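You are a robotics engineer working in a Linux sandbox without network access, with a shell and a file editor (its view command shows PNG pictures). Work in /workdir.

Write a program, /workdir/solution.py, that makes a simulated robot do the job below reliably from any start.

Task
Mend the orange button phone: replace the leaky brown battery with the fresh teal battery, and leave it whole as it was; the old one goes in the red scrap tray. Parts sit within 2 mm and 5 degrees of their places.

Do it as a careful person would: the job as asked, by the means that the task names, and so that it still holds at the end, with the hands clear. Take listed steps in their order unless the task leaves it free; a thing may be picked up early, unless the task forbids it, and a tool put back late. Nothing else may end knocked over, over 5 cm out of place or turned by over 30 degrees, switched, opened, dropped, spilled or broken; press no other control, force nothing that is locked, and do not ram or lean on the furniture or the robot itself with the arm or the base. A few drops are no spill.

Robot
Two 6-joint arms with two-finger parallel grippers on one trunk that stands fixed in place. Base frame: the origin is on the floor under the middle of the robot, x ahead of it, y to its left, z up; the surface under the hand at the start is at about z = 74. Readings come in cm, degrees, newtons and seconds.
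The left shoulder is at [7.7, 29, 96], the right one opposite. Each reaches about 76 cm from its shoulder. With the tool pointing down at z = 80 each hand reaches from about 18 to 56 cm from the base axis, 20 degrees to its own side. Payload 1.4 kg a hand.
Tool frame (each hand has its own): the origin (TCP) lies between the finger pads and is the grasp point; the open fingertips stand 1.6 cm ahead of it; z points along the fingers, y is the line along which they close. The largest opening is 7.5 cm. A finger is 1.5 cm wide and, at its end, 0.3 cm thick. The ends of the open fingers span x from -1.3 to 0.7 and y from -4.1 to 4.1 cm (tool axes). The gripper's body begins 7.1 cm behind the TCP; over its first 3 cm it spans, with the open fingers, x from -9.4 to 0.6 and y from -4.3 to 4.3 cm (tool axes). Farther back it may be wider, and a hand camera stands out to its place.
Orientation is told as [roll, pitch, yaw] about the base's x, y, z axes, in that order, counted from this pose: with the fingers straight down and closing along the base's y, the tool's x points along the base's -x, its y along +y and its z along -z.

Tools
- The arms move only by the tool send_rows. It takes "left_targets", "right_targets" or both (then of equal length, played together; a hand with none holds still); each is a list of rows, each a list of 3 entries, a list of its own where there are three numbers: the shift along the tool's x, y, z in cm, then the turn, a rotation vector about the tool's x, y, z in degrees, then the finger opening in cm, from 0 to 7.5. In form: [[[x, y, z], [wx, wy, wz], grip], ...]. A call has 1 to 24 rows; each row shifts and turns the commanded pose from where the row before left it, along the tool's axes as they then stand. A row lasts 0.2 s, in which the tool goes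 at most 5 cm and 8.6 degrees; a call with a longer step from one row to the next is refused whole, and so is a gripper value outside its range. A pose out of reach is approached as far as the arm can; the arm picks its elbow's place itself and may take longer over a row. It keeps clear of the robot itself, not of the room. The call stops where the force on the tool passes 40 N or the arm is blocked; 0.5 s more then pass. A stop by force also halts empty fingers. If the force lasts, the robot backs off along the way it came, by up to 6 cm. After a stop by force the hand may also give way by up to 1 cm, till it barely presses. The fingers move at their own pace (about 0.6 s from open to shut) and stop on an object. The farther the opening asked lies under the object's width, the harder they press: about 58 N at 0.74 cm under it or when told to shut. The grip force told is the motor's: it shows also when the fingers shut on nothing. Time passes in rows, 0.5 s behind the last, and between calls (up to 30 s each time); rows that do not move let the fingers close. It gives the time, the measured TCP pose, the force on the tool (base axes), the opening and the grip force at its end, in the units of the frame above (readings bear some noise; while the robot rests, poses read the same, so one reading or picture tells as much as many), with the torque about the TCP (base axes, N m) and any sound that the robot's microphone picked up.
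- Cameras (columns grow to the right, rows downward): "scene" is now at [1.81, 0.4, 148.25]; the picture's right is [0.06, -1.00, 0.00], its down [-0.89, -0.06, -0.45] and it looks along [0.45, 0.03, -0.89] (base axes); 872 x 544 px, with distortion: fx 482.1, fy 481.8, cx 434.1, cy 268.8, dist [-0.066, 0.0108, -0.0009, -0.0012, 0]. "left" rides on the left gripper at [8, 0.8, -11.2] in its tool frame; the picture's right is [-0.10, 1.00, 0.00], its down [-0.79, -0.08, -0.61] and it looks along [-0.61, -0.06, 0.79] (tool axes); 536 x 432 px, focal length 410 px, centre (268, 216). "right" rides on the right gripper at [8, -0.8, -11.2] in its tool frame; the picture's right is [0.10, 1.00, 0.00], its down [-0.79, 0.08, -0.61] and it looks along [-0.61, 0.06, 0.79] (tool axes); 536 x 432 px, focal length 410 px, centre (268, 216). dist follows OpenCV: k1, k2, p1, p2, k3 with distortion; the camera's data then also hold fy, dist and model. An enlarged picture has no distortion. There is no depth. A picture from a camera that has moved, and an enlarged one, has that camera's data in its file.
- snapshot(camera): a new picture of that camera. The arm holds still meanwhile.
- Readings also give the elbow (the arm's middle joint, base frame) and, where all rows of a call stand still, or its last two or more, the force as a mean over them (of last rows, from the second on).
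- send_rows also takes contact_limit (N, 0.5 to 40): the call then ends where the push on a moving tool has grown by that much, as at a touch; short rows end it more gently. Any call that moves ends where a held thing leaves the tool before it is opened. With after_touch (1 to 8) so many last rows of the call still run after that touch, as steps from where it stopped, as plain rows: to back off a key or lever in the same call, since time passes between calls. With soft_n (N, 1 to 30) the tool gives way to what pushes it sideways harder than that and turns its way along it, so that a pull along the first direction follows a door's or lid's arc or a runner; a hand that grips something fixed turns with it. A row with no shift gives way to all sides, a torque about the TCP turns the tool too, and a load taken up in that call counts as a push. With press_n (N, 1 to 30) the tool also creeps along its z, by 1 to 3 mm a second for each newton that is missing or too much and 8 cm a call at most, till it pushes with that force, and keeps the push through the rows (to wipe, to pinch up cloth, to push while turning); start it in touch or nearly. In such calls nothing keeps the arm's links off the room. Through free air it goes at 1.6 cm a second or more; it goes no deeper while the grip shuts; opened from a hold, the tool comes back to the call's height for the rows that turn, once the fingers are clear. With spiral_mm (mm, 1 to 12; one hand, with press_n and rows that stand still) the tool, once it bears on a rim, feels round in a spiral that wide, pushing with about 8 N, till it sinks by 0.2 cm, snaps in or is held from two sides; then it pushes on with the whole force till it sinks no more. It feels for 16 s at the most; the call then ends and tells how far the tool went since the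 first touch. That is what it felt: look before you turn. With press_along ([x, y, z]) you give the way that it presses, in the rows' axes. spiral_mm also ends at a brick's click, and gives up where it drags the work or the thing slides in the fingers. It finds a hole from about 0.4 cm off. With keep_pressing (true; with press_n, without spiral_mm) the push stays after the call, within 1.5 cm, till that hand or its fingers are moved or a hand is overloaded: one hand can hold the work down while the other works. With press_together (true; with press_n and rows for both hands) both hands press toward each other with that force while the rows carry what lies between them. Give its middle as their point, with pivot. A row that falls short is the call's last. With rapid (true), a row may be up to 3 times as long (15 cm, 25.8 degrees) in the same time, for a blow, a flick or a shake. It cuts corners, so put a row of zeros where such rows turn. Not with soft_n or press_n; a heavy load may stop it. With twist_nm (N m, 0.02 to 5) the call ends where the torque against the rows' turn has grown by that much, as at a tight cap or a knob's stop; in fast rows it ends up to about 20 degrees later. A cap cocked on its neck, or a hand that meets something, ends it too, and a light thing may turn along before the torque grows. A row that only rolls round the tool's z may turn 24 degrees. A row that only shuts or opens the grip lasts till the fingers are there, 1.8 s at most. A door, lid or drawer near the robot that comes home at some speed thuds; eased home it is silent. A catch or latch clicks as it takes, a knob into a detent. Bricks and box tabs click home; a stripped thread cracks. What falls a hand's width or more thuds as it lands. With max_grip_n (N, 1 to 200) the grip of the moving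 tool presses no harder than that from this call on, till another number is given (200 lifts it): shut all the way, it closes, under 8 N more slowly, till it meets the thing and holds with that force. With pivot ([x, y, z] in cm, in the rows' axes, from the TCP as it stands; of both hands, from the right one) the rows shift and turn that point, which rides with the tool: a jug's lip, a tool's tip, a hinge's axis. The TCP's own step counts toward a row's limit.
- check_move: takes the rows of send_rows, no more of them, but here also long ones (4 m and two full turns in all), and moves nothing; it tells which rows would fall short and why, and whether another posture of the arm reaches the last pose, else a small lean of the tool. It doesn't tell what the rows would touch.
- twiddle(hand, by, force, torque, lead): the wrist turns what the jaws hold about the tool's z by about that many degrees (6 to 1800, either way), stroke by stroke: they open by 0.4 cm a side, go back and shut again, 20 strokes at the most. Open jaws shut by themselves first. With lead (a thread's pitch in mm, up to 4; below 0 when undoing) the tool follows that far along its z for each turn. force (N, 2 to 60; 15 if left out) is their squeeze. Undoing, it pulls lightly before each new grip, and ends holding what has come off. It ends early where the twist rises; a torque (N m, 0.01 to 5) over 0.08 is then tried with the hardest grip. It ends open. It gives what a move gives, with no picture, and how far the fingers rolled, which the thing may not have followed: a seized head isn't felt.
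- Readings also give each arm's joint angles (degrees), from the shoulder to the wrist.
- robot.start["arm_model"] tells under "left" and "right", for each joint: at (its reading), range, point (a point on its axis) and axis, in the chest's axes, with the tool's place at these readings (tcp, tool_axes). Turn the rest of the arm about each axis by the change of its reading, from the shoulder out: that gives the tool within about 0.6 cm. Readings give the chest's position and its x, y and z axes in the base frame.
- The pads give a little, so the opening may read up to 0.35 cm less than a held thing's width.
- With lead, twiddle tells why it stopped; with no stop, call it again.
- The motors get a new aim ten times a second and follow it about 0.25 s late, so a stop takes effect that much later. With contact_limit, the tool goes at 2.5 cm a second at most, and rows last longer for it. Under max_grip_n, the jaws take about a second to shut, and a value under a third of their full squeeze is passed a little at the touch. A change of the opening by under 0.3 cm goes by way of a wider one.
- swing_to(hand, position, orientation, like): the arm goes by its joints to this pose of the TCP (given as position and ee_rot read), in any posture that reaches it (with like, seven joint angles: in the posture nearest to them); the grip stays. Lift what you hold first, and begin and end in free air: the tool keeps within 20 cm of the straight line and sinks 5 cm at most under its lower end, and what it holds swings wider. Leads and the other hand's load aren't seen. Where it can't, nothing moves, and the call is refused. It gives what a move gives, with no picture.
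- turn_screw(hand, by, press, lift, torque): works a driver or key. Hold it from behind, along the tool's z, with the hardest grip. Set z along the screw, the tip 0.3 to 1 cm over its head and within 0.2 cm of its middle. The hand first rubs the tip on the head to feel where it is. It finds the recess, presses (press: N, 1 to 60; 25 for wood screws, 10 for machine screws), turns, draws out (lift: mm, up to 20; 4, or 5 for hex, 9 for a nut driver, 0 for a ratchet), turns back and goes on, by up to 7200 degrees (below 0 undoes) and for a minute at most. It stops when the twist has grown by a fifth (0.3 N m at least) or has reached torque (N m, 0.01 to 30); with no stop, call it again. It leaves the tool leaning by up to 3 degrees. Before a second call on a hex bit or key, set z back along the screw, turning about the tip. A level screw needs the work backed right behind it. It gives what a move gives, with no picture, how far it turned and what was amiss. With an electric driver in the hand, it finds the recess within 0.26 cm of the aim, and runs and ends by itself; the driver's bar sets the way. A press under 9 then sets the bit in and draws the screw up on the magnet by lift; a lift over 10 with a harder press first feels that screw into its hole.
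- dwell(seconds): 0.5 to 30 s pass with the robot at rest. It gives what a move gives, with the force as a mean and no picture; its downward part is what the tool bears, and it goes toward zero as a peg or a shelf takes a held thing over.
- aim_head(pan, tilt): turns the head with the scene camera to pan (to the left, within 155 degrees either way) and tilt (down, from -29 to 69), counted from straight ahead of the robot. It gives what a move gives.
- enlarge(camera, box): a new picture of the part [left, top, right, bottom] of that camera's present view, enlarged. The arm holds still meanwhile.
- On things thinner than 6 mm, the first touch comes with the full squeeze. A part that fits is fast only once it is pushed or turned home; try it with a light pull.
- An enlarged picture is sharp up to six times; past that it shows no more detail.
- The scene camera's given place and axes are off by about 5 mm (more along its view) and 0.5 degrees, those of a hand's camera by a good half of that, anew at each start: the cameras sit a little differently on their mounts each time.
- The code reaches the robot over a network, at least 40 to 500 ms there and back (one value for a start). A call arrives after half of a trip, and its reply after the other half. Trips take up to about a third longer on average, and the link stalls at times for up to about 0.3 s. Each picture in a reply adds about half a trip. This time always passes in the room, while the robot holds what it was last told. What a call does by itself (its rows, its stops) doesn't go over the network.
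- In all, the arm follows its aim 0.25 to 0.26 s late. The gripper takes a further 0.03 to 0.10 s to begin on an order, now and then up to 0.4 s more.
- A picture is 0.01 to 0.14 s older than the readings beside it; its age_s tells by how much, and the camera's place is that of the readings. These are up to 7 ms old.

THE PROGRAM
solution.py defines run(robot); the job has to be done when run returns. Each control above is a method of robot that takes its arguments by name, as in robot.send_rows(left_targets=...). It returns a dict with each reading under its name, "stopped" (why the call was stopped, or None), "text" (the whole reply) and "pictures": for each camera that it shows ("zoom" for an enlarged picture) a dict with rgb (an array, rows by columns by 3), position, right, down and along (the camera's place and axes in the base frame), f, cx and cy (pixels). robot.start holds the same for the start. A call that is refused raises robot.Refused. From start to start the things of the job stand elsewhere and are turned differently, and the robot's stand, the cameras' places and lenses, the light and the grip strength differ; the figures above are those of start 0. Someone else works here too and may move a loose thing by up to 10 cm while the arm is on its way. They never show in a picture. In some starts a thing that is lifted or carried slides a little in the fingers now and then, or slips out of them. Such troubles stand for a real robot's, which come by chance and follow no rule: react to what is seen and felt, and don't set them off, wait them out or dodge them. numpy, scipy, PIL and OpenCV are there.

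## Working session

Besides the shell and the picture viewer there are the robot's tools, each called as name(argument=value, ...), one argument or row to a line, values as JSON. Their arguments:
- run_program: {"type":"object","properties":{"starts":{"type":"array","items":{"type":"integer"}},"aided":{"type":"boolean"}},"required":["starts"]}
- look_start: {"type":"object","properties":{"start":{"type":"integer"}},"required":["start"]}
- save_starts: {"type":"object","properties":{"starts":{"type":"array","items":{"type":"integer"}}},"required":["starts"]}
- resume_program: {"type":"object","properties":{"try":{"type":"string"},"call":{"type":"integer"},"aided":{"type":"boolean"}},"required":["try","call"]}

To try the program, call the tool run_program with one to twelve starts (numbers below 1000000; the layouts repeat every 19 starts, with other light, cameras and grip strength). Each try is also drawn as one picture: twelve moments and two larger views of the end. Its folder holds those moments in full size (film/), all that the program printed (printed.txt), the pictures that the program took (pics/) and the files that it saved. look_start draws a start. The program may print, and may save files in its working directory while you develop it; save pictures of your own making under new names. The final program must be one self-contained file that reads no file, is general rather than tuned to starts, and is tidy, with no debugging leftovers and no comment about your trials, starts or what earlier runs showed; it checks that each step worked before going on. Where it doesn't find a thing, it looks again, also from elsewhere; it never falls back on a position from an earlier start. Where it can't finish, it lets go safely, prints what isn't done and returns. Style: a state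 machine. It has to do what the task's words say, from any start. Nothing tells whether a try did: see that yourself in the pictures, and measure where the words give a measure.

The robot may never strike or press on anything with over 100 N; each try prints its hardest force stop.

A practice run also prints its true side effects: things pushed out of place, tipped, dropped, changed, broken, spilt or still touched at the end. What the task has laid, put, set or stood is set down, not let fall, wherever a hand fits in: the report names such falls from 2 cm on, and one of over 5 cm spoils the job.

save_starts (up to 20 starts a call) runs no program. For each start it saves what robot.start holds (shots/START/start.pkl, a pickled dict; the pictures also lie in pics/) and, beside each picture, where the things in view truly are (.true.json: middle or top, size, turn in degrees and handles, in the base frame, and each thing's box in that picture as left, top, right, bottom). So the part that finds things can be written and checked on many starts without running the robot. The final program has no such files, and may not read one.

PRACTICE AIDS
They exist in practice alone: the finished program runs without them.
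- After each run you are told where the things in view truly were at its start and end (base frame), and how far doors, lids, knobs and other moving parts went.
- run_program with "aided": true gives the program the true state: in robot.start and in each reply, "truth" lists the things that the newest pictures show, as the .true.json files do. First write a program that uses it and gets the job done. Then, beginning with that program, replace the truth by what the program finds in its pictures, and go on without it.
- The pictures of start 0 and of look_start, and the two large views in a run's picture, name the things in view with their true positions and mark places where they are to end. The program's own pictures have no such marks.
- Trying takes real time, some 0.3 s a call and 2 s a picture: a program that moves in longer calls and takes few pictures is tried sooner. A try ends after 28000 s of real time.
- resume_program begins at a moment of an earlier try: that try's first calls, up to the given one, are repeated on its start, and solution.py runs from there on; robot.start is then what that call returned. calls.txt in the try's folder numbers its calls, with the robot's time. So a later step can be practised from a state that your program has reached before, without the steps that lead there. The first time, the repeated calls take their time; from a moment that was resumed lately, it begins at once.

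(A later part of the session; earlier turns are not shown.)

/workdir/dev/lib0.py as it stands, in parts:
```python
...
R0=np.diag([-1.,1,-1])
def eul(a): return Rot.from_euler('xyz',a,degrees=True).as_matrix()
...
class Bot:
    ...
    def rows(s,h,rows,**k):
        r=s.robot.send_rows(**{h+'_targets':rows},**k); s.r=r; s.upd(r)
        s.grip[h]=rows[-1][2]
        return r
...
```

View /workdir/v/m.jpg

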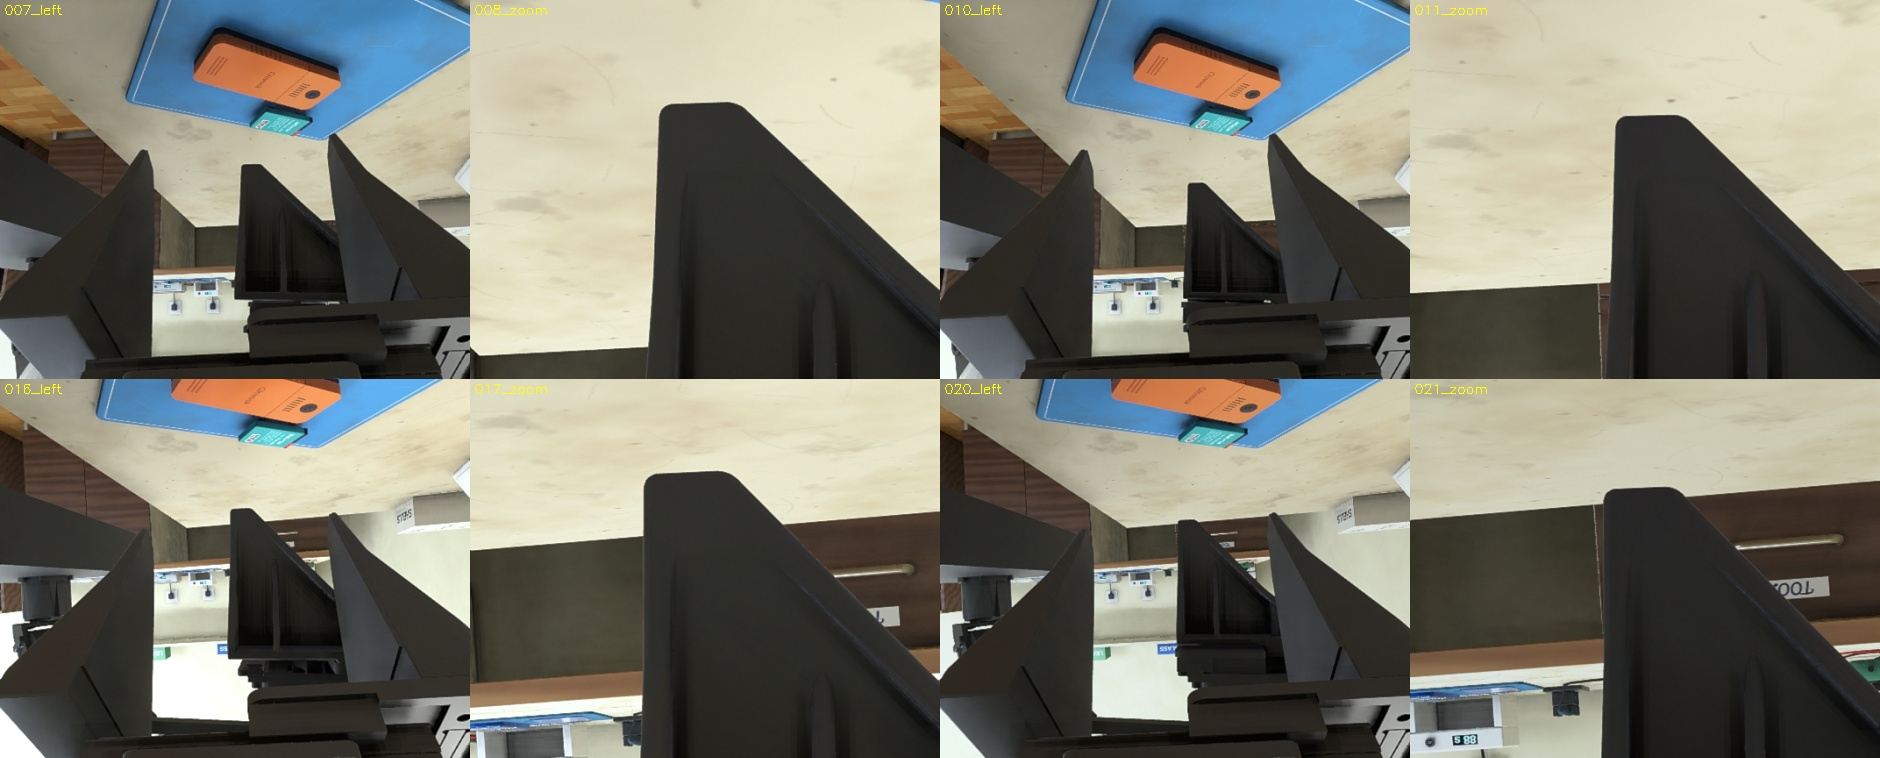

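```bash
cd /workdir; cat > dev/fing1.py <<'EOF'
import sys; sys.path.insert(0,'dev')
from lib0 import *
from scipy import ndimage as ni
pics=pickle.load(open('runs/004_start0/pics.pkl','rb'))
def camtool(r,p,h='right'):
    P=np.array(r[h+'_position']); R=eul(r[h+'_ee_rot'])@R0
    Rc=np.array([p['right'],p['down'],p['along']]).T
    return R.T@Rc, R.T@(p['position']-P)
for r,p in pics[:8]:
    Rc,t=camtool(r,p); print(r['right_width'],t,np.round(Rc.T.ravel(),4).tolist(),p['f'],p['cx'],p['cy'])
# rectify onto plane x=0.6 (tool), columns = y, rows = z
out=[]
for k in (0,1,2,4):
    r,p=pics[k]; Rc,t=camtool(r,p); w=r['right_width']
    row=[]
    for sgn in(-1,1):
        ys=np.arange(-2,3.5,0.02); zs=np.arange(2.2,-7,-0.02)
        Y,Z=np.meshgrid(ys,zs)
        X=np.stack([0.6+0*Y,sgn*(w/2+Y),Z],-1)
        c=(X-t)@Rc
        u=p['cx']+p['f']*c[...,0]/c[...,2]-.5; v=p['cy']+p['f']*c[...,1]/c[...,2]-.5
        im=cv2.remap(p['rgb'][:,:,::-1].copy(),u.astype('f4'),v.astype('f4'),cv2.INTER_CUBIC)
        im=(255*(im/255.)**0.6).astype('u1')
        cv2.line(im,(100,0),(100,460),(0,255,0),1); cv2.line(im,(0,30),(275,30),(0,255,0),1)
        row.append(im)
    out.append(np.vstack(row))
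cv2.imwrite('v/m.jpg',np.hstack(out))
EOF
python3 dev/fing1.py
```

```text
7.49 [  7.96  -0.79 -11.15] [0.0967, 0.9953, -0.0015, -0.7859, 0.0754, -0.6137, -0.6106, 0.0605, 0.7896] 409.8 268.0 216.0
5.02 [  7.96  -0.8  -11.16] [0.0958, 0.9953, -0.0012, -0.7862, 0.0751, -0.6135, -0.6105, 0.0598, 0.7898] 409.8 268.0 216.0
3.0 [  7.96  -0.8  -11.16] [0.0957, 0.9955, -0.0013, -0.7863, 0.0749, -0.6134, -0.6103, 0.0596, 0.7899] 409.8 268.0 216.0
3.0 [  7.96  -0.8  -11.16] [0.0957, 0.9955, -0.0013, -0.7863, 0.0749, -0.6134, -0.6104, 0.0597, 0.7899] 1639.2 272.0 424.0
1.0 [  7.96  -0.8  -11.16] [0.0956, 0.9954, -0.0013, -0.7863, 0.0748, -0.6134, -0.6103, 0.0596, 0.7899] 409.8 268.0 216.0
0.0 [  7.96  -0.8  -11.16] [0.0957, 0.9955, -0.0013, -0.7863, 0.0748, -0.6134, -0.6103, 0.0598, 0.7899] 409.8 268.0 216.0
0.0 [  7.96  -0.8  -11.16] [0.0957, 0.9955, -0.0013, -0.7863, 0.0748, -0.6134, -0.6103, 0.0598, 0.7899] 1639.2 272.0 424.0
7.5 [  7.98  -0.82 -11.2 ] [0.0972, 0.9953, -0.0016, -0.7858, 0.0757, -0.6138, -0.6109, 0.0609, 0.7895] 409.8 268.0 216.0
```

View /workdir/v/m.jpg

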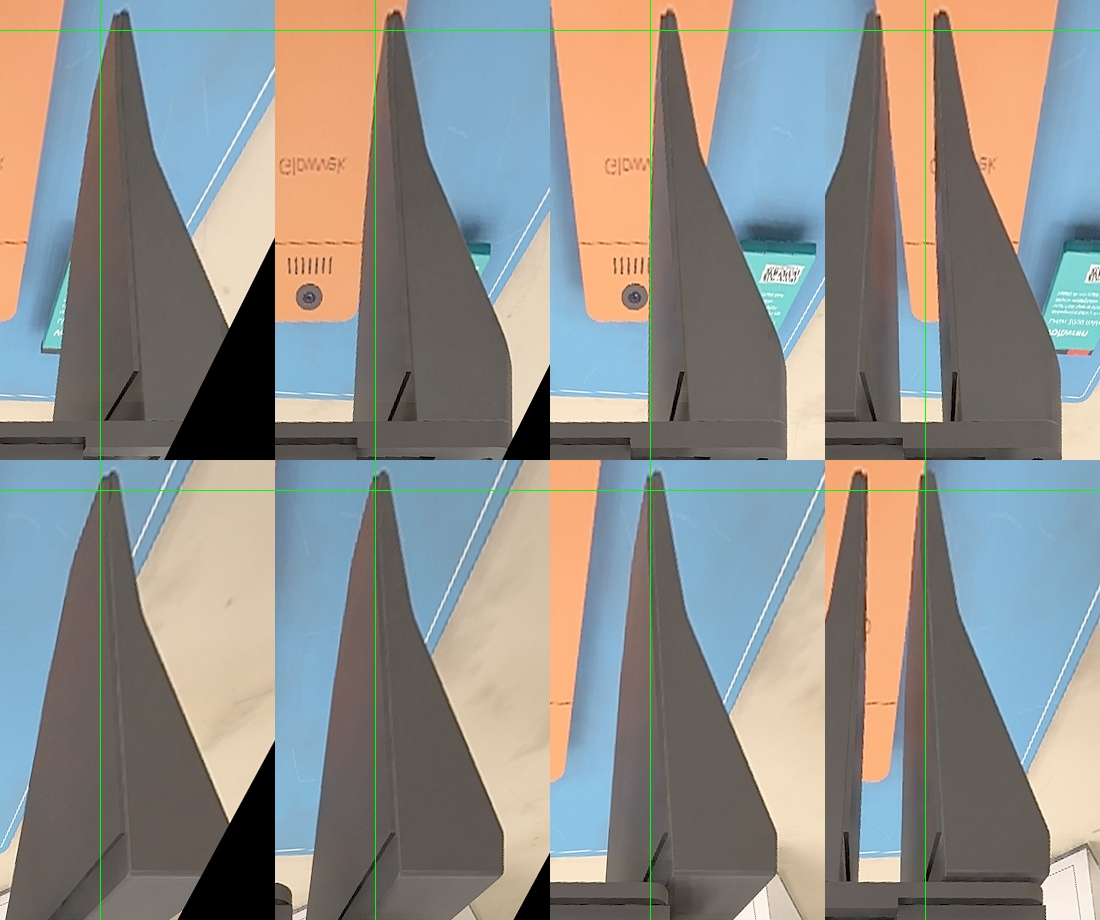

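```bash
cd /workdir; cat > dev/vis0.py <<'EOF'
import numpy as np, cv2
from scipy.spatial.transform import Rotation as Rot
from scipy import ndimage as ni
def frame(R=np.eye(3),p=(0,0,0)):
    T=np.eye(4); T[:3,:3]=R; T[:3,3]=p; return T
def shift(x=0,y=0,z=0): return frame(p=(x,y,z))
def turn(x=0,y=0,z=0): return frame(Rot.from_rotvec([x,y,z],degrees=True).as_matrix())
def apply(T,P): return np.asarray(P)@T[:3,:3].T+T[:3,3]
inv=np.linalg.inv
def six(T): return np.r_[T[:3,3],Rot.from_matrix(T[:3,:3]).as_rotvec(degrees=True)]
def unsix(v): return frame(Rot.from_rotvec(v[3:],degrees=True).as_matrix(),v[:3])
class View:
    def __init__(s,pic,pose=None):
        s.rgb=pic['rgb'].astype(np.float32); s.f=pic['f']; s.c=np.array([pic['cx'],pic['cy']])-0.5
        if pose is None:
            pose=frame(Rot.from_matrix(np.array([pic['right'],pic['down'],pic['along']]).T).as_matrix(),pic['position'])
        s.pose=pose; s.hidden=np.zeros(s.rgb.shape[:2],bool)
    def project(s,P):
        c=apply(inv(s.pose),P); return s.c+s.f*c[...,:2]/c[...,2:]
    def sample(s,uv):
        return cv2.remap(s.rgb,uv[...,0].astype('f4'),uv[...,1].astype('f4'),cv2.INTER_LINEAR,borderMode=cv2.BORDER_REPLICATE)
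    def on_plane(s,uv,T):
        C=inv(T)@s.pose; d=np.c_[(np.asarray(uv,float).reshape(-1,2)-s.c)/s.f,np.ones(np.size(uv)//2)]@C[:3,:3].T
        return C[:3,3]-d*(C[2,3]/d[:,2:])
    def rectify(s,T,xr,yr,res):
        X,Y=np.meshgrid(np.arange(xr[0],xr[1],res),np.arange(yr[1],yr[0],-res))
        return s.sample(s.project(apply(T,np.stack([X,Y,0*X],-1))))
ORANGE,DARK,TEAL,LINE,BRIGHT=range(5)
def feature(rgb,kind):
    L=np.log(rgb+12)
    if kind==ORANGE: return L[...,0]-L[...,2]
    if kind==TEAL: return 2*(L[...,1]-L[...,2])+0.7*(L[...,1]-L[...,0])
    if kind==BRIGHT: return 2*np.log(rgb.sum(-1)+36)
    return -2*np.log(rgb.sum(-1)+36)
def line(a,b,kind,step=0.15,trim=0.1):
    a,b=np.array(a,float),np.array(b,float); n=np.linalg.norm(b-a); t=(b-a)/n
    s=np.linspace(trim,n-trim,max(2,int(n/step)))[:,None]
    return np.c_[a+s*t,np.tile(t,(len(s),1)),np.full(len(s),kind)]
def arc(c,r,a0,a1,kind,step=0.15):
    n=max(2,int(np.radians(abs(a1-a0))*r/step)); a=np.radians(a0+(a1-a0)*(np.arange(n)+.5)/n); sg=np.sign(a1-a0)
    return np.c_[c[0]+r*np.cos(a),c[1]+r*np.sin(a),np.full(n,c[2]),-sg*np.sin(a),sg*np.cos(a),np.zeros(n),np.full(n,kind)]
def outline(x0,x1,hw,r0,r1,kind,z=0):
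    E=[line((x0+r0,-hw,z),(x1-r1,-hw,z),kind),line((x1,-hw+r1,z),(x1,hw-r1,z),kind),line((x1-r1,hw,z),(x0+r0,hw,z),kind),line((x0,hw-r0,z),(x0,-hw+r0,z),kind)]
    if r1>.2: E+=[arc((x1-r1,-hw+r1,z),r1,-90,0,kind),arc((x1-r1,hw-r1,z),r1,0,90,kind)]
    if r0>.2: E+=[arc((x0+r0,hw-r0,z),r0,90,180,kind),arc((x0+r0,-hw+r0,z),r0,180,270,kind)]
    return np.vstack(E)
def facing(E,eye):
    out=np.c_[E[:,4],-E[:,3],0*E[:,3]]; d=eye-E[:,:3]
    return (out*d).sum(1)/np.linalg.norm(d,axis=1)
def prism(E,eye,depth):
    E=E.copy(); E[facing(E,eye)>0,2]-=depth; return E
def measure(view,E,T,reach):
    uv=view.project(apply(T,E[:,:3])); t=view.project(apply(T,E[:,:3]+0.01*E[:,3:6]))-uv
    t/=np.linalg.norm(t,axis=1,keepdims=True); n=np.c_[-t[:,1],t[:,0]]
    s=np.arange(-reach-3,reach+3.01,0.5)
    grid=uv[:,None]+s[None,:,None]*n[:,None]
    prof=sum(view.sample(grid+k*t[:,None]) for k in(-1.5,0,1.5))/3
    F=np.zeros(prof.shape[:2])
    for k in np.unique(E[:,6]): F[E[:,6]==k]=feature(prof[E[:,6]==k],k)
    isline=E[:,6]==LINE
    G=np.where(isline[:,None],F[:,6:-6]-np.maximum(F[:,1:-11],F[:,11:-1]),F[:,3:-9]-F[:,9:-3])
    G=ni.gaussian_filter1d(G,1,axis=1)
    best=np.argmax(G*(1-0.4*(s[6:-6]/reach)**2),1); rows=np.arange(len(E)); strength=G[rows,best]
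    win=prof[rows[:,None],best[:,None]+np.arange(13)]
    axis=win[:,:2].mean(1)-win[:,-2:].mean(1); lev=np.einsum('nkc,nc->nk',win,axis)
    slope=np.clip(lev[:,:-1]-lev[:,1:],0,None)**2+1e-9
    fine=(slope*(np.arange(12)-5.5)).sum(1)/slope.sum(1)
    lum=win.sum(2); dip=np.clip(np.minimum(lum[:,:2].mean(1),lum[:,-2:].mean(1))[:,None]-lum,0,None)**2+1e-9
    fine=np.where(isline,(dip*(np.arange(13)-6)).sum(1)/dip.sum(1),fine)
    hit=uv+(s[6+best]+0.5*fine)[:,None]*n
    h,w=view.hidden.shape; ij=np.round(uv).astype(int)
    seen=(ij>=4).all(1)&(ij[:,0]<w-4)&(ij[:,1]<h-4)
    seen[seen]=~view.hidden[ij[seen,1],ij[seen,0]]
    return hit,n,seen,seen&(strength>0.15)
def fit(view,model,T,reaches=(20,12,6,3,2),prior=None,sig=(9,9,9,30,30,30),dbg=None):
    P0=T if prior is None else prior; W=1/np.array(sig,float)
    for reach in reaches:
        E=model(apply(inv(T),view.pose[:3,3]))
        hit,n,seen,ok=measure(view,E,T,reach)
        def res(T): return ((view.project(apply(T,E[:,:3]))-hit)*n).sum(1)
        for it in range(4):
            r=res(T); J=np.stack([(res(T@unsix(1e-3*e))-r)/1e-3 for e in np.eye(6)],1)
            w=ok/(1+(r/max(0.5,reach*0.5*0.6**it))**2)
            H=J.T@(w[:,None]*J)+np.diag(W**2)*4
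            T=T@unsix(-np.linalg.solve(H,J.T@(w*r)+4*W**2*six(inv(P0)@T)))
    r=res(T); good=ok&(abs(r)<1.0)
    if dbg is not None: dbg.update(E=E,r=r,ok=ok,seen=seen,hit=hit,good=good,sd=np.sqrt(np.diag(inv(H))))
    return T,good.sum()/max(1,seen.sum())
def overlay(view,T,d,k=2):
    im=cv2.resize(view.rgb[:,:,::-1].astype('u1'),None,fx=k,fy=k,interpolation=cv2.INTER_CUBIC)
    uv=view.project(apply(T,d['E'][:,:3]))
    for p,g,s in zip(uv,d['good'],d['seen']):
        if np.all(np.abs(p)<3000): cv2.circle(im,tuple(np.round((p+.5)*k-.5).astype(int).tolist()),1,(0,255,0) if g else ((0,0,255) if s else (255,0,255)),-1)
    return im
EOF
cat > dev/t1.py <<'EOF'
import sys; sys.path.insert(0,'dev')
from vis0 import *
import pickle
np.set_printoptions(precision=2, suppress=True, linewidth=160)
pics=pickle.load(open('runs/004_start0/pics.pkl','rb'))
T0=shift(37.4,-5.7,76.1)@turn(z=-34)
def phone(eye):
    return np.vstack([prism(outline(-5.6,5.6,2.4,.9,.9,ORANGE),eye,0.8),line((2,-2.3,0),(2,2.3,0),LINE)])
ims=[];rect=[]
for k in (0,7,8,9,10,11,12,13,14):
    v=View(pics[k][1]); d={}
    sc=v.f/410
    T,q=fit(v,phone,T0,reaches=[40*sc,40*sc,25*sc,12,6,3,2],dbg=d)
    print(k,six(inv(T0)@T),q,d['sd'],np.median(abs(d['r'][d['ok']])))
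    ims.append(overlay(v,T,d,1))
    if k in(8,10,12,14):
        im=v.rectify(T,(-6.2,6.2),(-3.2,3.2),1/70)[:,:,::-1].astype('u1').copy()
        for x in range(-6,7): cv2.line(im,(int((x+6.2)*70),0),(int((x+6.2)*70),448),(0,255,0),1)
        for y in range(-3,4): cv2.line(im,(0,int((y+3.2)*70)),(900,int((y+3.2)*70)),(0,255,0),1)
        rect.append(im)
cv2.imwrite('v/m.jpg',np.vstack([np.hstack(ims[i:i+3]) for i in(0,3,6)]))
cv2.imwrite('v/m2.jpg',np.vstack([np.hstack(rect[i:i+2]) for i in(0,2)]))
EOF
python3 dev/t1.py
```

```text
0 [-0.19 -0.71 -0.13 -1.58  1.79 -1.54] 0.9695652173913043 [0.02 0.01 0.03 0.49 0.21 0.09] 0.08041962134030964
7 [-0.02 -0.49  0.63 -2.16  2.8  -1.97] 0.9347826086956522 [0.01 0.01 0.02 0.82 0.34 0.08] 0.08643548051759874
8 [-0.02 -0.49  0.6  -2.01  2.31 -2.01] 0.9810126582278481 [0.01 0.   0.02 0.71 0.33 0.05] 0.06344368879641146
9 [-0.09 -0.57 -0.1  -1.52  1.79 -1.55] 0.9652173913043478 [0.02 0.   0.02 0.4  0.16 0.08] 0.07648782092798932
10 [-0.07 -0.58 -0.13 -1.45  1.88 -1.54] 0.9154228855721394 [0.02 0.   0.01 0.23 0.11 0.04] 0.0691077174736352
11 [ 0.51 -0.8  -0.38 -2.19  2.48 -1.27] 0.8347826086956521 [0.01 0.02 0.02 0.19 0.21 0.22] 0.06769308216981584
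12 [ 0.7   0.43 -1.75  6.5   2.83 -1.02] 0.7641509433962265 [0.01 0.03 0.04 0.29 0.28 0.21] 0.19460713489730214
13 [ 0.13 -0.44 -0.19 -1.35  1.19 -1.73] 0.9173913043478261 [0.01 0.01 0.02 0.27 0.19 0.14] 0.08844960601372015
14 [ 0.08 -0.45 -0.16 -1.12  1.2  -1.66] 0.9333333333333333 [0.01 0.01 0.01 0.14 0.11 0.08] 0.10335594446715751
```

View /workdir/v/m2.jpg

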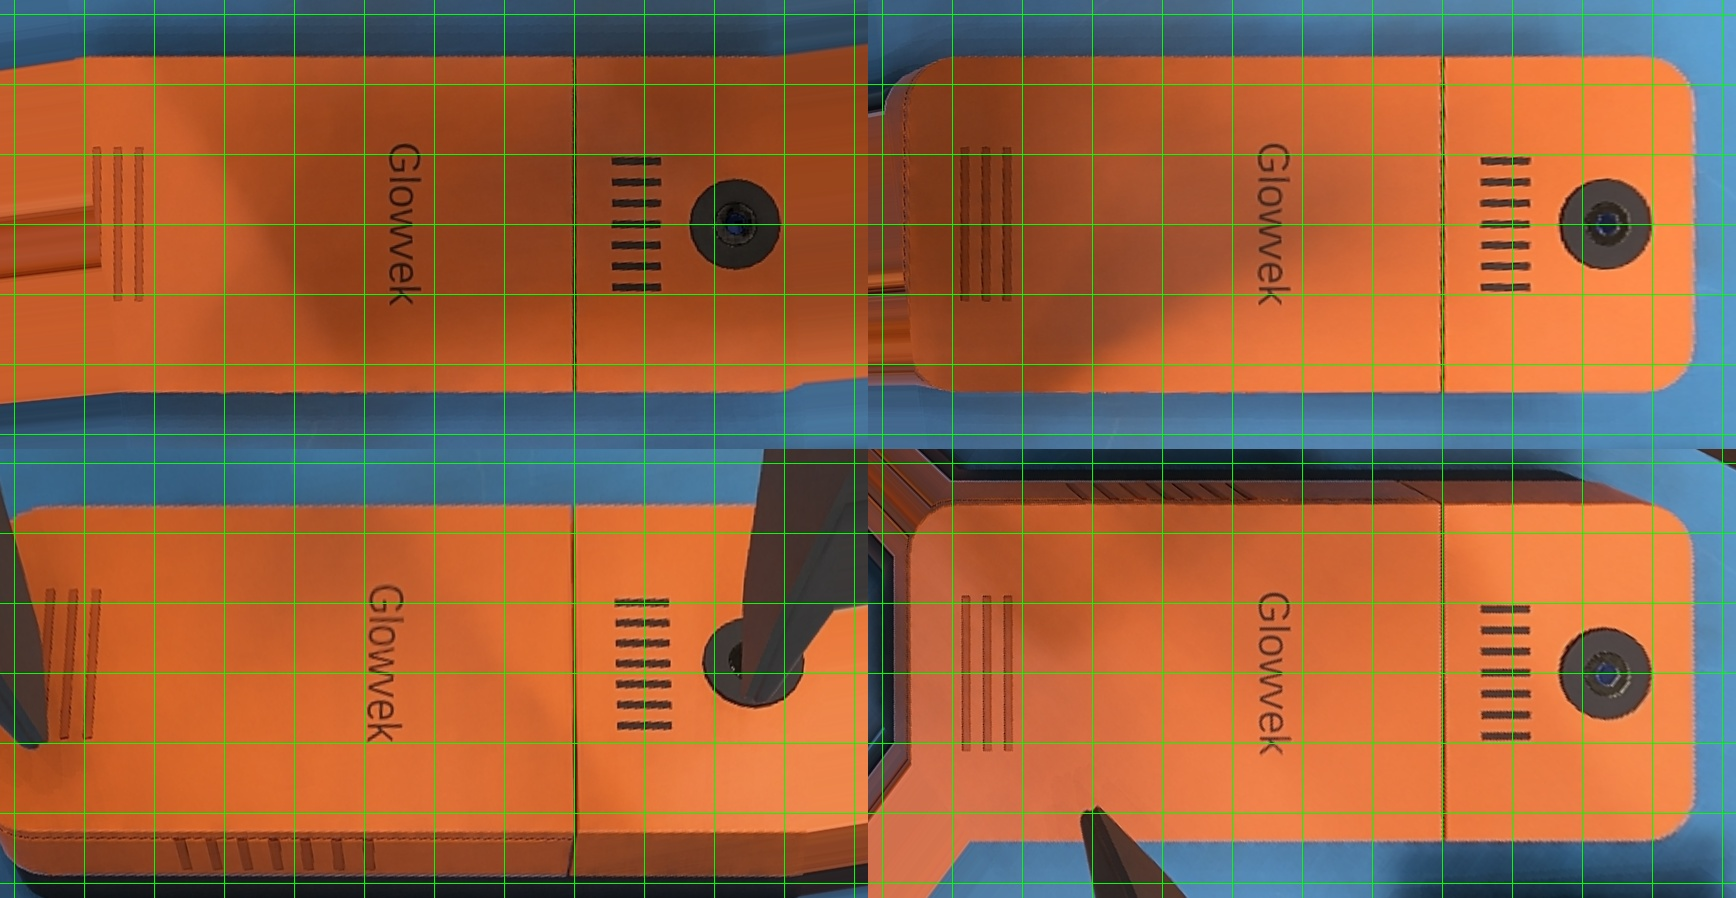

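```bash
cd /workdir; cat > dev/fing2.py <<'EOF'
import sys; sys.path.insert(0,'dev')
from vis0 import *
import pickle
from scipy.optimize import least_squares
np.set_printoptions(precision=3, suppress=True, linewidth=160)
R0=np.diag([-1.,1,-1])
def tool(r,h): return frame(Rot.from_euler('xyz',r[h+'_ee_rot'],degrees=True).as_matrix()@R0,r[h+'_position'])
data=[] # (group, view, width)
M={'left':[],'right':[]}
for i in range(19):
    s=pickle.load(open(f'shots/{i}/start.pkl','rb'))
    for h in('left','right'):
        v=View(s['pictures'][h]); v.pose=inv(tool(s,h))@v.pose; M[h].append(six(v.pose))
        data.append([2*i+(h=='right'),v,s[h+'_width'],h])
for h in M: print(h,np.mean(M[h],0),np.std(M[h],0))
for d in data: d[1].pose=unsix(np.mean(M[d[3]],0))
pics=pickle.load(open('runs/004_start0/pics.pkl','rb'))
for r,p in pics[:7]:
    v=View(p,unsix(np.mean(M['right'],0))); data.append([1,v,r['right_width'],'right'])
# A tip inner, B tip outer, C kink, D base ; E,F inner silhouette
P=np.array([[.6,0,1.6],[.6,.3,1.55],[.6,.85,-1.1],[.6,2.4,-5.0],[-.4,0,1.5],[-3.5,.2,-2]])
def model(P,w):
    E=[]
    for s in(1,-1):
        Q=P*[1,s,1]+[0,s*w/2,0]
        for a,b,st,tr in((0,1,.04,.08),(1,2,.12,.25),(2,3,.15,.3),(5,4,.2,.3)):
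            if a==5 and w<2.5: continue
            A,B=(Q[a],Q[b]) if s>0 else (Q[b],Q[a])
            n={0:5,1:20,2:20,5:15}[a]; L=np.linalg.norm(B-A); t=(B-A)/L
            u=np.linspace(tr,L-tr,n)[:,None]
            E.append(np.c_[A+u*t,np.tile(t,(n,1))*SG,np.full(n,DARK)])
    return np.vstack(E)
SG=1
v=data[-7][1]
for SG in(1,-1):
    d={}; T,q=fit(v,lambda e:model(P,7.49),np.eye(4),sig=(.3,.3,.3,.3,.3,.3),dbg=d); print(SG,q,d['ok'].mean())
SG=-1 if len(sys.argv)<2 else 1
Ts={g:np.eye(4) for g in range(38)}
for rnd in range(4):
    obs=[]
    for g,v,w,h in data:
        d={}; sc=v.f/410
        T,q=fit(v,lambda e:model(P,w),Ts[g],reaches=[20*sc,12*sc,6*sc,3*sc] if rnd==0 else [5*sc,3*sc,2*sc],prior=Ts[g],sig=(.3,.3,.3,.3,.3,.3),dbg=d)
        E=model(P,w); hit,n,seen,ok=measure(v,E,T,3*sc); obs.append((hit,n,ok))
        if v.f<500 and w>7: Ts[g]=T
    def res(x):
        Pn=x[:18].reshape(6,3); out=[]; Tn=x[18:].reshape(38,6)
        for (g,v,w,h),(hit,n,ok) in zip(data,obs):
            E=model(Pn,w); r=((v.project(apply(unsix(Tn[g]),E[:,:3]))-hit)*n).sum(1)*ok/(v.f/410)**.5
            out.append(r/0.5)
        pr=[six(inv(data[g][1].pose)@unsix(Tn[g])@data[g][1].pose)/[.2,.2,.3,.3,.3,.3]*.5 for g in range(38)]
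        return np.concatenate(out+pr+[(Pn-P).ravel()*3])
    s=least_squares(res,np.r_[P.ravel(),np.concatenate([six(Ts[g]) for g in range(38)])],loss='soft_l1',max_nfev=4)
    P=s.x[:18].reshape(6,3); X=s.x[18:].reshape(38,6); Ts={g:unsix(X[g]) for g in range(38)}
    print(P,np.median(abs(s.fun))*.5); print(X.mean(0),X.std(0),X[1])
ims=[]
for k in (1,4,9,38,40,41,42,43,44):
    g,v,w,h=data[k]; d={}; T,q=fit(v,lambda e:model(P,w),Ts[g],reaches=[4,3,2],sig=(.3,.3,.3,.3,.3,.3),dbg=d); print(k,w,six(T),q,d['sd']); ims.append(overlay(v,T,d,1))
cv2.imwrite('v/m.jpg',np.vstack([np.hstack(ims[i:i+3]) for i in(0,3,6)]))
EOF
time python3 dev/fing2.py
```

```text
left [  8.025   0.763 -11.169 -28.451 -31.4    91.747] [0.052 0.06  0.019 0.06  0.049 0.053]
right [  7.994  -0.806 -11.171 -30.565 -27.749  81.109] [0.05  0.059 0.014 0.068 0.063 0.047]
1 0.125 0.225
-1 0.7478991596638656 0.9916666666666667
[[ 0.6   0.    1.6 ]
 [ 0.6   0.3   1.55]
 [ 0.6   0.85 -1.1 ]
 [ 0.6   2.4  -5.  ]
 [-0.4   0.    1.5 ]
 [-3.5   0.2  -2.  ]] 0.5246037277784368
[-0.221  0.008  0.207  0.01  -0.007 -0.003] [0.256 0.233 0.222 0.075 0.04  0.048] [ 0.217 -0.162  0.142 -0.029 -0.034  0.008]
[[ 0.6   0.    1.6 ]
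 [ 0.6   0.3   1.55]
 [ 0.6   0.85 -1.1 ]
 [ 0.6   2.4  -5.  ]
 [-0.4   0.    1.5 ]
 [-3.5   0.2  -2.  ]] 0.5352676132363653
[-0.239  0.008  0.261  0.017 -0.008 -0.008] [0.269 0.234 0.268 0.109 0.07  0.069] [ 0.219 -0.162  0.127 -0.036 -0.06  -0.005]
[[ 0.6   0.    1.6 ]
 [ 0.6   0.3   1.55]
 [ 0.6   0.85 -1.1 ]
 [ 0.6   2.4  -5.  ]
 [-0.4   0.    1.5 ]
 [-3.5   0.2  -2.  ]] 0.5347420658128372
[-0.243  0.008  0.278  0.02  -0.001 -0.013] [0.272 0.234 0.28  0.128 0.1   0.083] [ 0.22  -0.163  0.121 -0.043 -0.09  -0.019]
[[ 0.6   0.    1.6 ]
 [ 0.6   0.3   1.55]
 [ 0.6   0.85 -1.1 ]
 [ 0.6   2.4  -5.  ]
 [-0.4   0.    1.5 ]
 [-3.5   0.2  -2.  ]] 0.5307552268913563
[-0.245  0.007  0.285  0.021  0.009 -0.017] [0.273 0.234 0.284 0.139 0.128 0.093] [ 0.219 -0.164  0.119 -0.052 -0.114 -0.03 ]
1 7.49 [ 0.219 -0.165  0.12  -0.053 -0.124 -0.037] 0.7226890756302521 [0.014 0.01  0.043 0.104 0.113 0.13 ]
4 7.49 [-0.021 -0.3    0.156  0.07   0.103 -0.023] 0.75 [0.016 0.011 0.044 0.103 0.112 0.13 ]
9 7.5 [-0.462  0.022  0.643  0.055 -0.229 -0.073] 0.9083333333333333 [0.015 0.01  0.042 0.103 0.116 0.132]
38 7.49 [ 0.219 -0.164  0.118 -0.059 -0.126 -0.033] 0.7310924369747899 [0.014 0.01  0.043 0.104 0.113 0.129]
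40 3.0 [ 0.121 -0.158  0.221 -0.065 -0.083 -0.023] 0.7583333333333333 [0.031 0.007 0.069 0.099 0.115 0.14 ]
41 3.0 [ 0.171 -0.161  0.23  -0.079 -0.069 -0.001] 0.391304347826087 [0.015 0.004 0.035 0.134 0.147 0.129]
42 1.0 [ 0.127 -0.157  0.119 -0.076 -0.104 -0.022] 0.8222222222222222 [0.056 0.008 0.112 0.102 0.132 0.147]
43 0.0 [ 0.14  -0.293  0.076 -0.036 -0.117 -0.039] 0.45555555555555555 [0.076 0.018 0.126 0.129 0.14  0.149]
44 0.0 [ 0.22  -0.131  0.115 -0.043 -0.108 -0.029] 0.08620689655172414 [0.073 0.015 0.131 0.149 0.15  0.15 ]
real	1m19.710s
user	1m17.347s
sys	0m0.975s
```

```bash
cd /workdir; python3 - <<'EOF'
s=open('dev/fing2.py').read()
a=s.index("    def res(x):"); b=s.index("    print(P,np.median")
s=s[:a]+'''    def rr(Pn,T,k):
        g,v,w,h=data[k]; hit,n,ok=obs[k]; E=model(Pn,w)
        return ((v.project(apply(T,E[:,:3]))-hit)*n).sum(1)*ok/(v.f/410)**.5
    X=np.array([six(Ts[g]) for g in range(38)])
    for it in range(4):
        H=np.zeros((18+228,)*2); gv=np.zeros(18+228); allr=[]
        for k,(g,v,w,h) in enumerate(data):
            if w<.5: continue
            r=rr(P,unsix(X[g]),k); allr.append(r)
            J=np.stack([(rr(P+1e-4*e.reshape(6,3),unsix(X[g]),k)-r)/1e-4 for e in np.eye(18)]+[(rr(P,unsix(X[g]+1e-4*e),k)-r)/1e-4 for e in np.eye(6)],1)
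            idx=np.r_[0:18,18+6*g:24+6*g]; wt=1/(1+(r/(1.0 if rnd<2 else .4))**2)
            H[np.ix_(idx,idx)]+=J.T@(wt[:,None]*J); gv[idx]+=J.T@(wt*r)
        for g in range(38):
            C=data[g][1].pose; f=lambda x: six(inv(C)@unsix(x)@C)/[.2,.2,.3,.3,.3,.3]
            r=f(X[g]); J=np.stack([(f(X[g]+1e-4*e)-r)/1e-4 for e in np.eye(6)],1); idx=np.r_[18+6*g:24+6*g]
            H[np.ix_(idx,idx)]+=J.T@J; gv[idx]+=J.T@r
        D=np.full((6,3),30.); D[0]=[1e6,1e6,1e6]; D[1,0]=1e6; D[[2,3,4,5],2]=[300,1e5,1e5,1e5]
        H[:18,:18]+=np.diag(D.ravel())
        dx=-np.linalg.solve(H,gv); P=P+dx[:18].reshape(6,3); X=X+dx[18:].reshape(38,6)
    Ts={g:unsix(X[g]) for g in range(38)}
    print(P,np.median(abs(np.concatenate(allr)))); print(X.mean(0),X.std(0),X[1])
'''+s[s.index("ims=[]"):]
s=s.replace('range(4):\n    obs','range(5):\n    obs')
open('dev/fing2.py','w').write(s)
EOF
time python3 dev/fing2.py | tail -25
```

```text
 [-3.765  0.127 -2.   ]] 0.06579380743127794
[-0.103  0.008 -0.099  0.032 -0.071  0.01 ] [0.268 0.229 0.289 0.15  0.131 0.104] [ 0.336 -0.176 -0.192 -0.152 -0.026 -0.075]
[[ 0.598  0.     1.599]
 [ 0.601  0.281  1.708]
 [ 0.63   0.749 -1.079]
 [ 0.671  2.339 -5.   ]
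 [-0.672 -0.024  1.5  ]
 [-3.765  0.128 -2.   ]] 0.06461702303259564
[-0.103  0.008 -0.097  0.033 -0.071  0.011] [0.268 0.229 0.289 0.15  0.13  0.103] [ 0.335 -0.176 -0.189 -0.153 -0.027 -0.078]
[[ 0.597  0.     1.598]
 [ 0.601  0.281  1.707]
 [ 0.63   0.748 -1.081]
 [ 0.672  2.337 -5.   ]
 [-0.67  -0.024  1.5  ]
 [-3.765  0.128 -2.   ]] 0.06526474062961143
[-0.103  0.008 -0.096  0.033 -0.07   0.012] [0.268 0.229 0.289 0.15  0.13  0.103] [ 0.335 -0.176 -0.188 -0.153 -0.028 -0.08 ]
1 7.49 [ 0.342 -0.176 -0.202 -0.157 -0.018 -0.084] 1.0 [0.009 0.008 0.024 0.091 0.093 0.115]
4 7.49 [ 0.107 -0.282 -0.161  0.197  0.247  0.033] 0.9833333333333333 [0.01  0.008 0.025 0.088 0.093 0.116]
9 7.5 [-0.323  0.007  0.289 -0.027 -0.251 -0.106] 1.0 [0.01  0.008 0.026 0.089 0.097 0.118]
38 7.49 [ 0.341 -0.176 -0.202 -0.157 -0.024 -0.079] 0.9915254237288136 [0.009 0.008 0.025 0.091 0.092 0.115]
40 3.0 [ 0.326 -0.175 -0.175 -0.165 -0.074 -0.064] 0.9916666666666667 [0.02  0.005 0.045 0.08  0.1   0.122]
41 3.0 [ 0.335 -0.176 -0.171 -0.155 -0.063 -0.098] 0.7777777777777778 [0.009 0.002 0.022 0.112 0.139 0.11 ]
42 1.0 [ 0.339 -0.177 -0.193 -0.159 -0.074 -0.079] 1.0 [0.044 0.006 0.083 0.087 0.106 0.145]
43 0.0 [ 0.153 -0.161 -0.166 -0.167 -0.105 -0.078] 0.4666666666666667 [0.075 0.011 0.123 0.118 0.134 0.149]
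44 0.0 [ 0.344 -0.148 -0.184 -0.154 -0.028 -0.08 ] 0.034482758620689655 [0.073 0.031 0.131 0.15  0.15  0.15 ]
real	0m36.946s
user	0m35.585s
sys	0m0.476s
```

View /workdir/v/m.jpg

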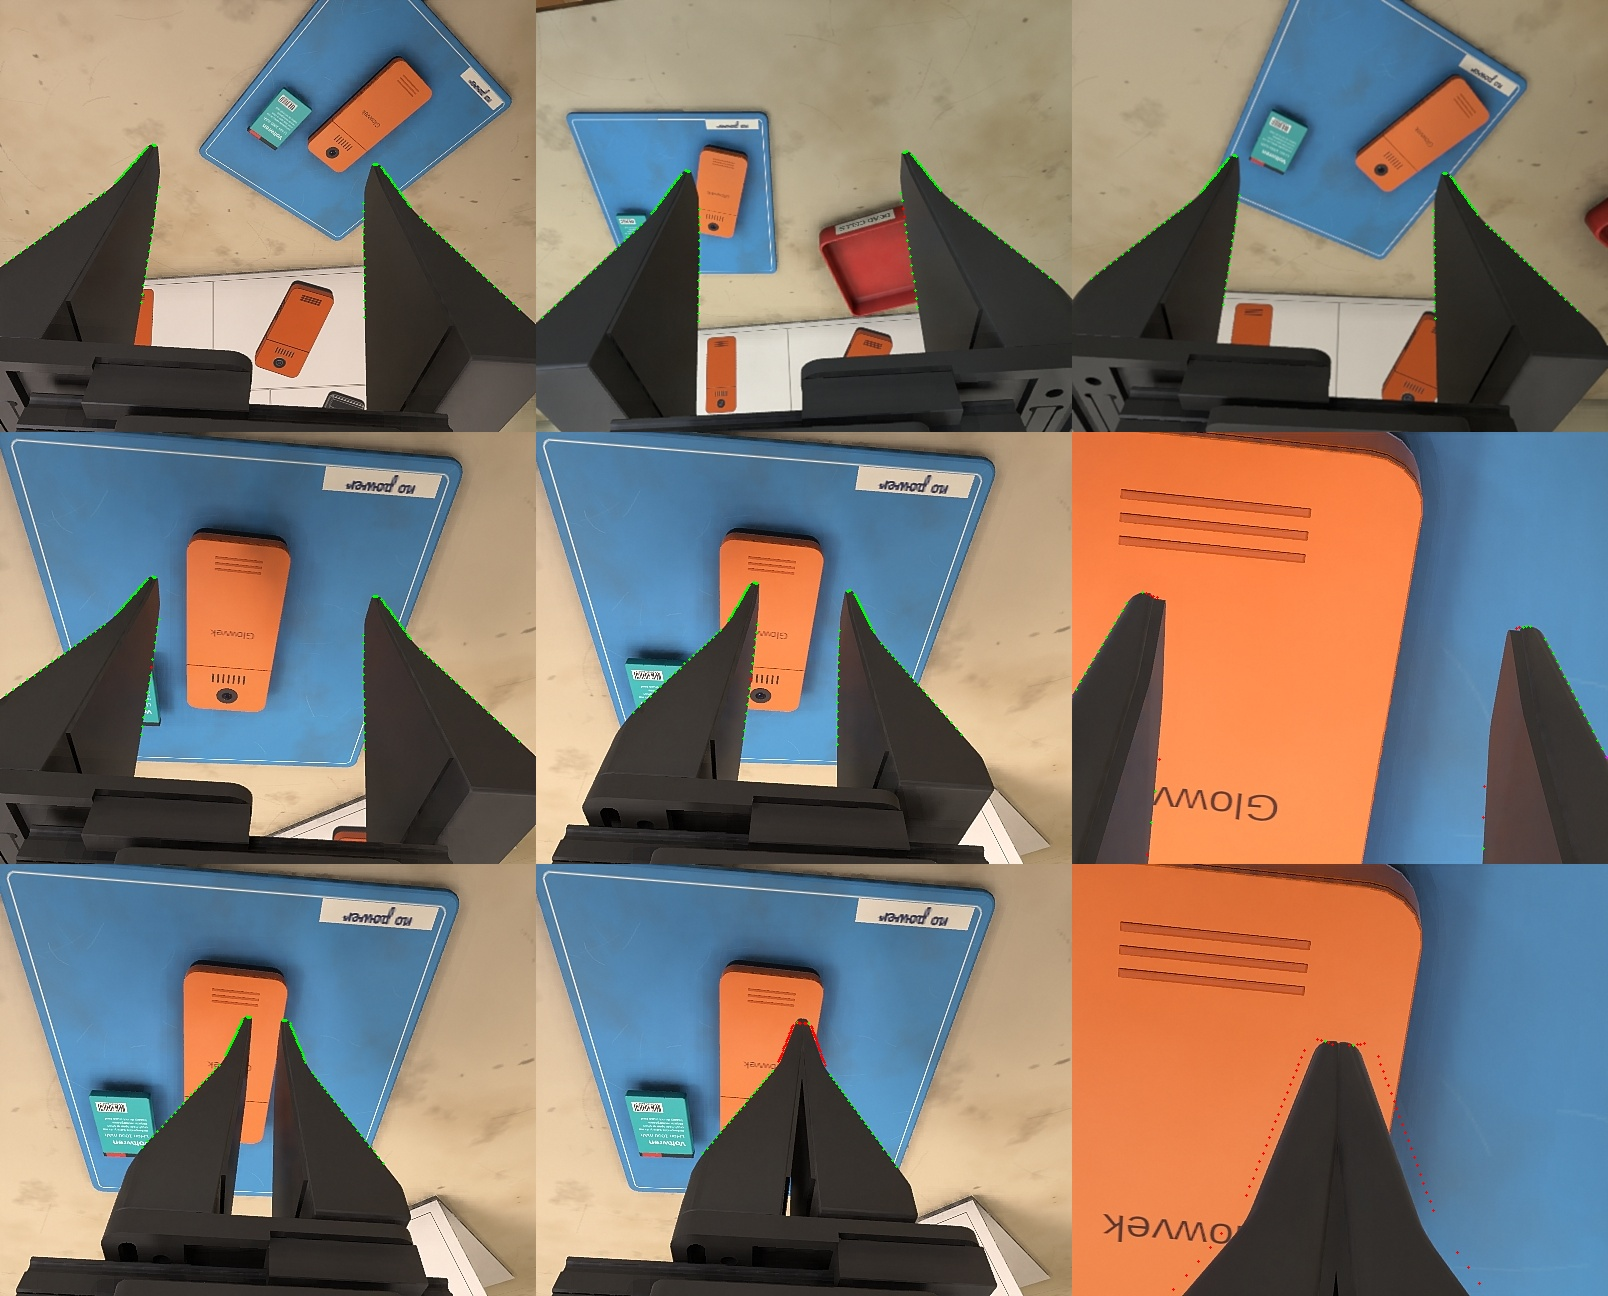

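```bash
cd /workdir; cat > dev/lib1.py <<'EOF'
import pickle
np.set_printoptions(precision=2, suppress=True, linewidth=160)
DOWN=frame(np.diag([-1.,1,-1]))
FINGER=np.array([[.5,0,1.5],[.5,.281,1.61],[.53,.748,-1.18],[.57,2.337,-5.1],[-.77,-.024,1.4],[-3.865,.128,-2.1]])
def finger_edges(w):
    E=[]
    for s in(1,-1):
        Q=FINGER*[1,s,1]+[0,s*w/2,0]
        for a,b,st,tr in((0,1,.05,.08),(1,2,.13,.25),(2,3,.2,.3),(5,4,.3,.3)):
            E.append(line(*((Q[b],Q[a]) if s>0 else (Q[a],Q[b])),DARK,st,tr))
    return np.vstack(E)
def phone_marks():
    return np.vstack([arc((4.33,0,0),.65,0,360,DARK,.12)])
def phone_closed(eye):
    return np.vstack([prism(outline(-5.6,5.6,2.4,.7,.7,ORANGE),eye,0.8),line((2,-2.3,0),(2,2.3,0),LINE),phone_marks()])
class Hand:
    def __init__(s,bot,name):
        s.b=bot; s.name=name; s.robot=bot.robot; s.grip=7.5
        v=View(bot.r['pictures'][name]); v.pose=inv(s.pose)@v.pose
        T,q=fit(v,lambda e:finger_edges(s.width),np.eye(4),reaches=(25,20,12,6,3,2),sig=(.3,.3,.3,.3,.3,.3))
        print('calib',name,six(T),q); s.mount=inv(T)@v.pose
    @property
    def pose(s):
        r=s.b.r; return frame(Rot.from_euler('xyz',r[s.name+'_ee_rot'],degrees=True).as_matrix(),r[s.name+'_position'])@DOWN
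    @property
    def width(s): return s.b.r[s.name+'_width']
    @property
    def force(s): return np.array(s.b.r[s.name+'_ft_force'])
    def rows(s,rows,**k):
        r=s.robot.send_rows(**{s.name+'_targets':rows},**k); s.b.r=r; s.b.upd(r); s.grip=rows[-1][2]; return r
    def by(s,D,grip=None,step=2.5,ang=7,still=0,n=1,**k):
        g=s.grip if grip is None else grip; v=six(D); d,w=v[:3],v[3:]
        n=max(n,int(np.ceil(max(np.linalg.norm(d)/step,np.linalg.norm(w)/ang))))
        rows=[[(turn(*(w*i/n))[:3,:3].T@d/n).tolist(),(w/n).tolist(),g] for i in range(n)]+[[[0,0,0],[0,0,0],g]]*still
        for i in range(0,len(rows),24):
            r=s.rows(rows[i:i+24],**k)
            if r['stopped']: break
        return r
    def to(s,T,**k): return s.by(inv(s.pose)@T,**k)
    def slide(s,d,**k): return s.by(shift(*(s.pose[:3,:3].T@np.array(d,float))),**k)
    def jaws(s,g,n=1,**k): return s.rows([[[0,0,0],[0,0,0],g]]*n,**k)
    def look(s,box=None):
        if box is None: r=s.robot.snapshot(camera=s.name); pic=r['pictures'][s.name]
        else: r=s.robot.enlarge(camera=s.name,box=[float(x) for x in box]); pic=r['pictures']['zoom']
        s.b.upd(r); v=View(pic,s.pose@s.mount); s.b.pics.append((pic,s.pose,s.mount,s.width,dict(s.b.truth)))
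        m=np.zeros(v.hidden.shape,'u1')
        for g in(1,-1):
            Q=np.array([[.55,-.1,1.75],[.55,.4,1.75],[.55,.9,-1.1],[.6,2.5,-5.2],[.6,2.5,-7],[-5,.1,-7],[-5,.05,-3.3],[-.6,-.1,1.7]])
            cv2.fillPoly(m,[np.round(v.project(apply(s.pose,Q*[1,g,1]+[0,g*s.width/2,0]))).astype(int)],1)
        v.hidden=cv2.dilate(m,np.ones((5,5),'u1'))>0
        return v
    def show(s,tag=''):
        r=s.b.r; h=s.name
        extra=[l for l in r['text'].split('\n') if not l.startswith(('left_','right_','chest','head','clock','left joints','right joints'))]
        print(tag,h,'t',r['clock'],r[h+'_position'],r[h+'_ee_rot'],'F',r[h+'_ft_force'],'w',r[h+'_width'],r[h+'_finger_force'],r['stopped'] or '',extra or '')
class Bot:
    def __init__(s,robot):
        s.robot=robot; s.r=robot.start; s.pics=[]; s.truth={}; s.upd(s.r)
        s.L=Hand(s,'left'); s.R=Hand(s,'right')
    def upd(s,r):
        for t in r.get('truth',[]): s.truth[t['name']]=t
    def true(s,key):
        t=[t for n,t in s.truth.items() if key in n and 'centre' in t][0]
        return shift(t['centre'][0],t['centre'][1],t['foot_top_z'][1])@turn(z=t['yaw']+90)
    def tr(s,*names):
        for n,t in s.truth.items():
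            if any(a in n for a in names) and 'centre' in t: print('    ',n,t['centre'],t['yaw'],t['tilt'],t['foot_top_z'],t['size'],{k:v for k,v in t.items() if k not in('name','centre','yaw','tilt','foot_top_z','size')} or '')
    def save(s): pickle.dump(s.pics,open('pics.pkl','wb'))
EOF
cat > dev/e4.py <<'EOF'
def run(robot):
    b=Bot(robot); R=b.R
    P=b.true('phone')
    b.L.slide([-3,18,0])
    R.to(P@shift(-3,0,4)@DOWN); R.show()
    P,q=fit(R.look(),phone_closed,P,reaches=(40,30,20,12,6,3,2)); print(six(P),q)
    R.to(P@shift(-1.8,0,2.5)@DOWN); R.show()
    def rel():
        nonlocal P
        P,q=fit(R.look(),phone_closed,P,reaches=(12,6,3,2)); return inv(P)@R.pose
    A0=rel(); B0=R.pose; print(six(A0@DOWN))
    tot=np.zeros(6)
    for ax,steps in ((0,[.05,.05,.05,.1,.1,-.05,-.05,-.1,-.1,-.2]),(1,[.05,.05,.05,.1,.1,-.05,-.05,-.1,-.1,-.2]),(2,[-.05,-.05,-.1,-.1,.05,.05,.1,.1]),(5,[.5,.5,1,-.5,-.5,-1]),(3,[.5,1,-.5,-1])):
        for st in steps:
            v=np.zeros(6); v[ax]=st; tot+=v
            R.by(unsix(v)); A=rel()
            print('cmd',tot,'read',six(inv(B0)@R.pose),'seen',six(inv(A0)@A),R.force)
EOF
cat dev/vis0.py dev/lib1.py dev/e4.py > solution.py
```

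```text
(no output)
```

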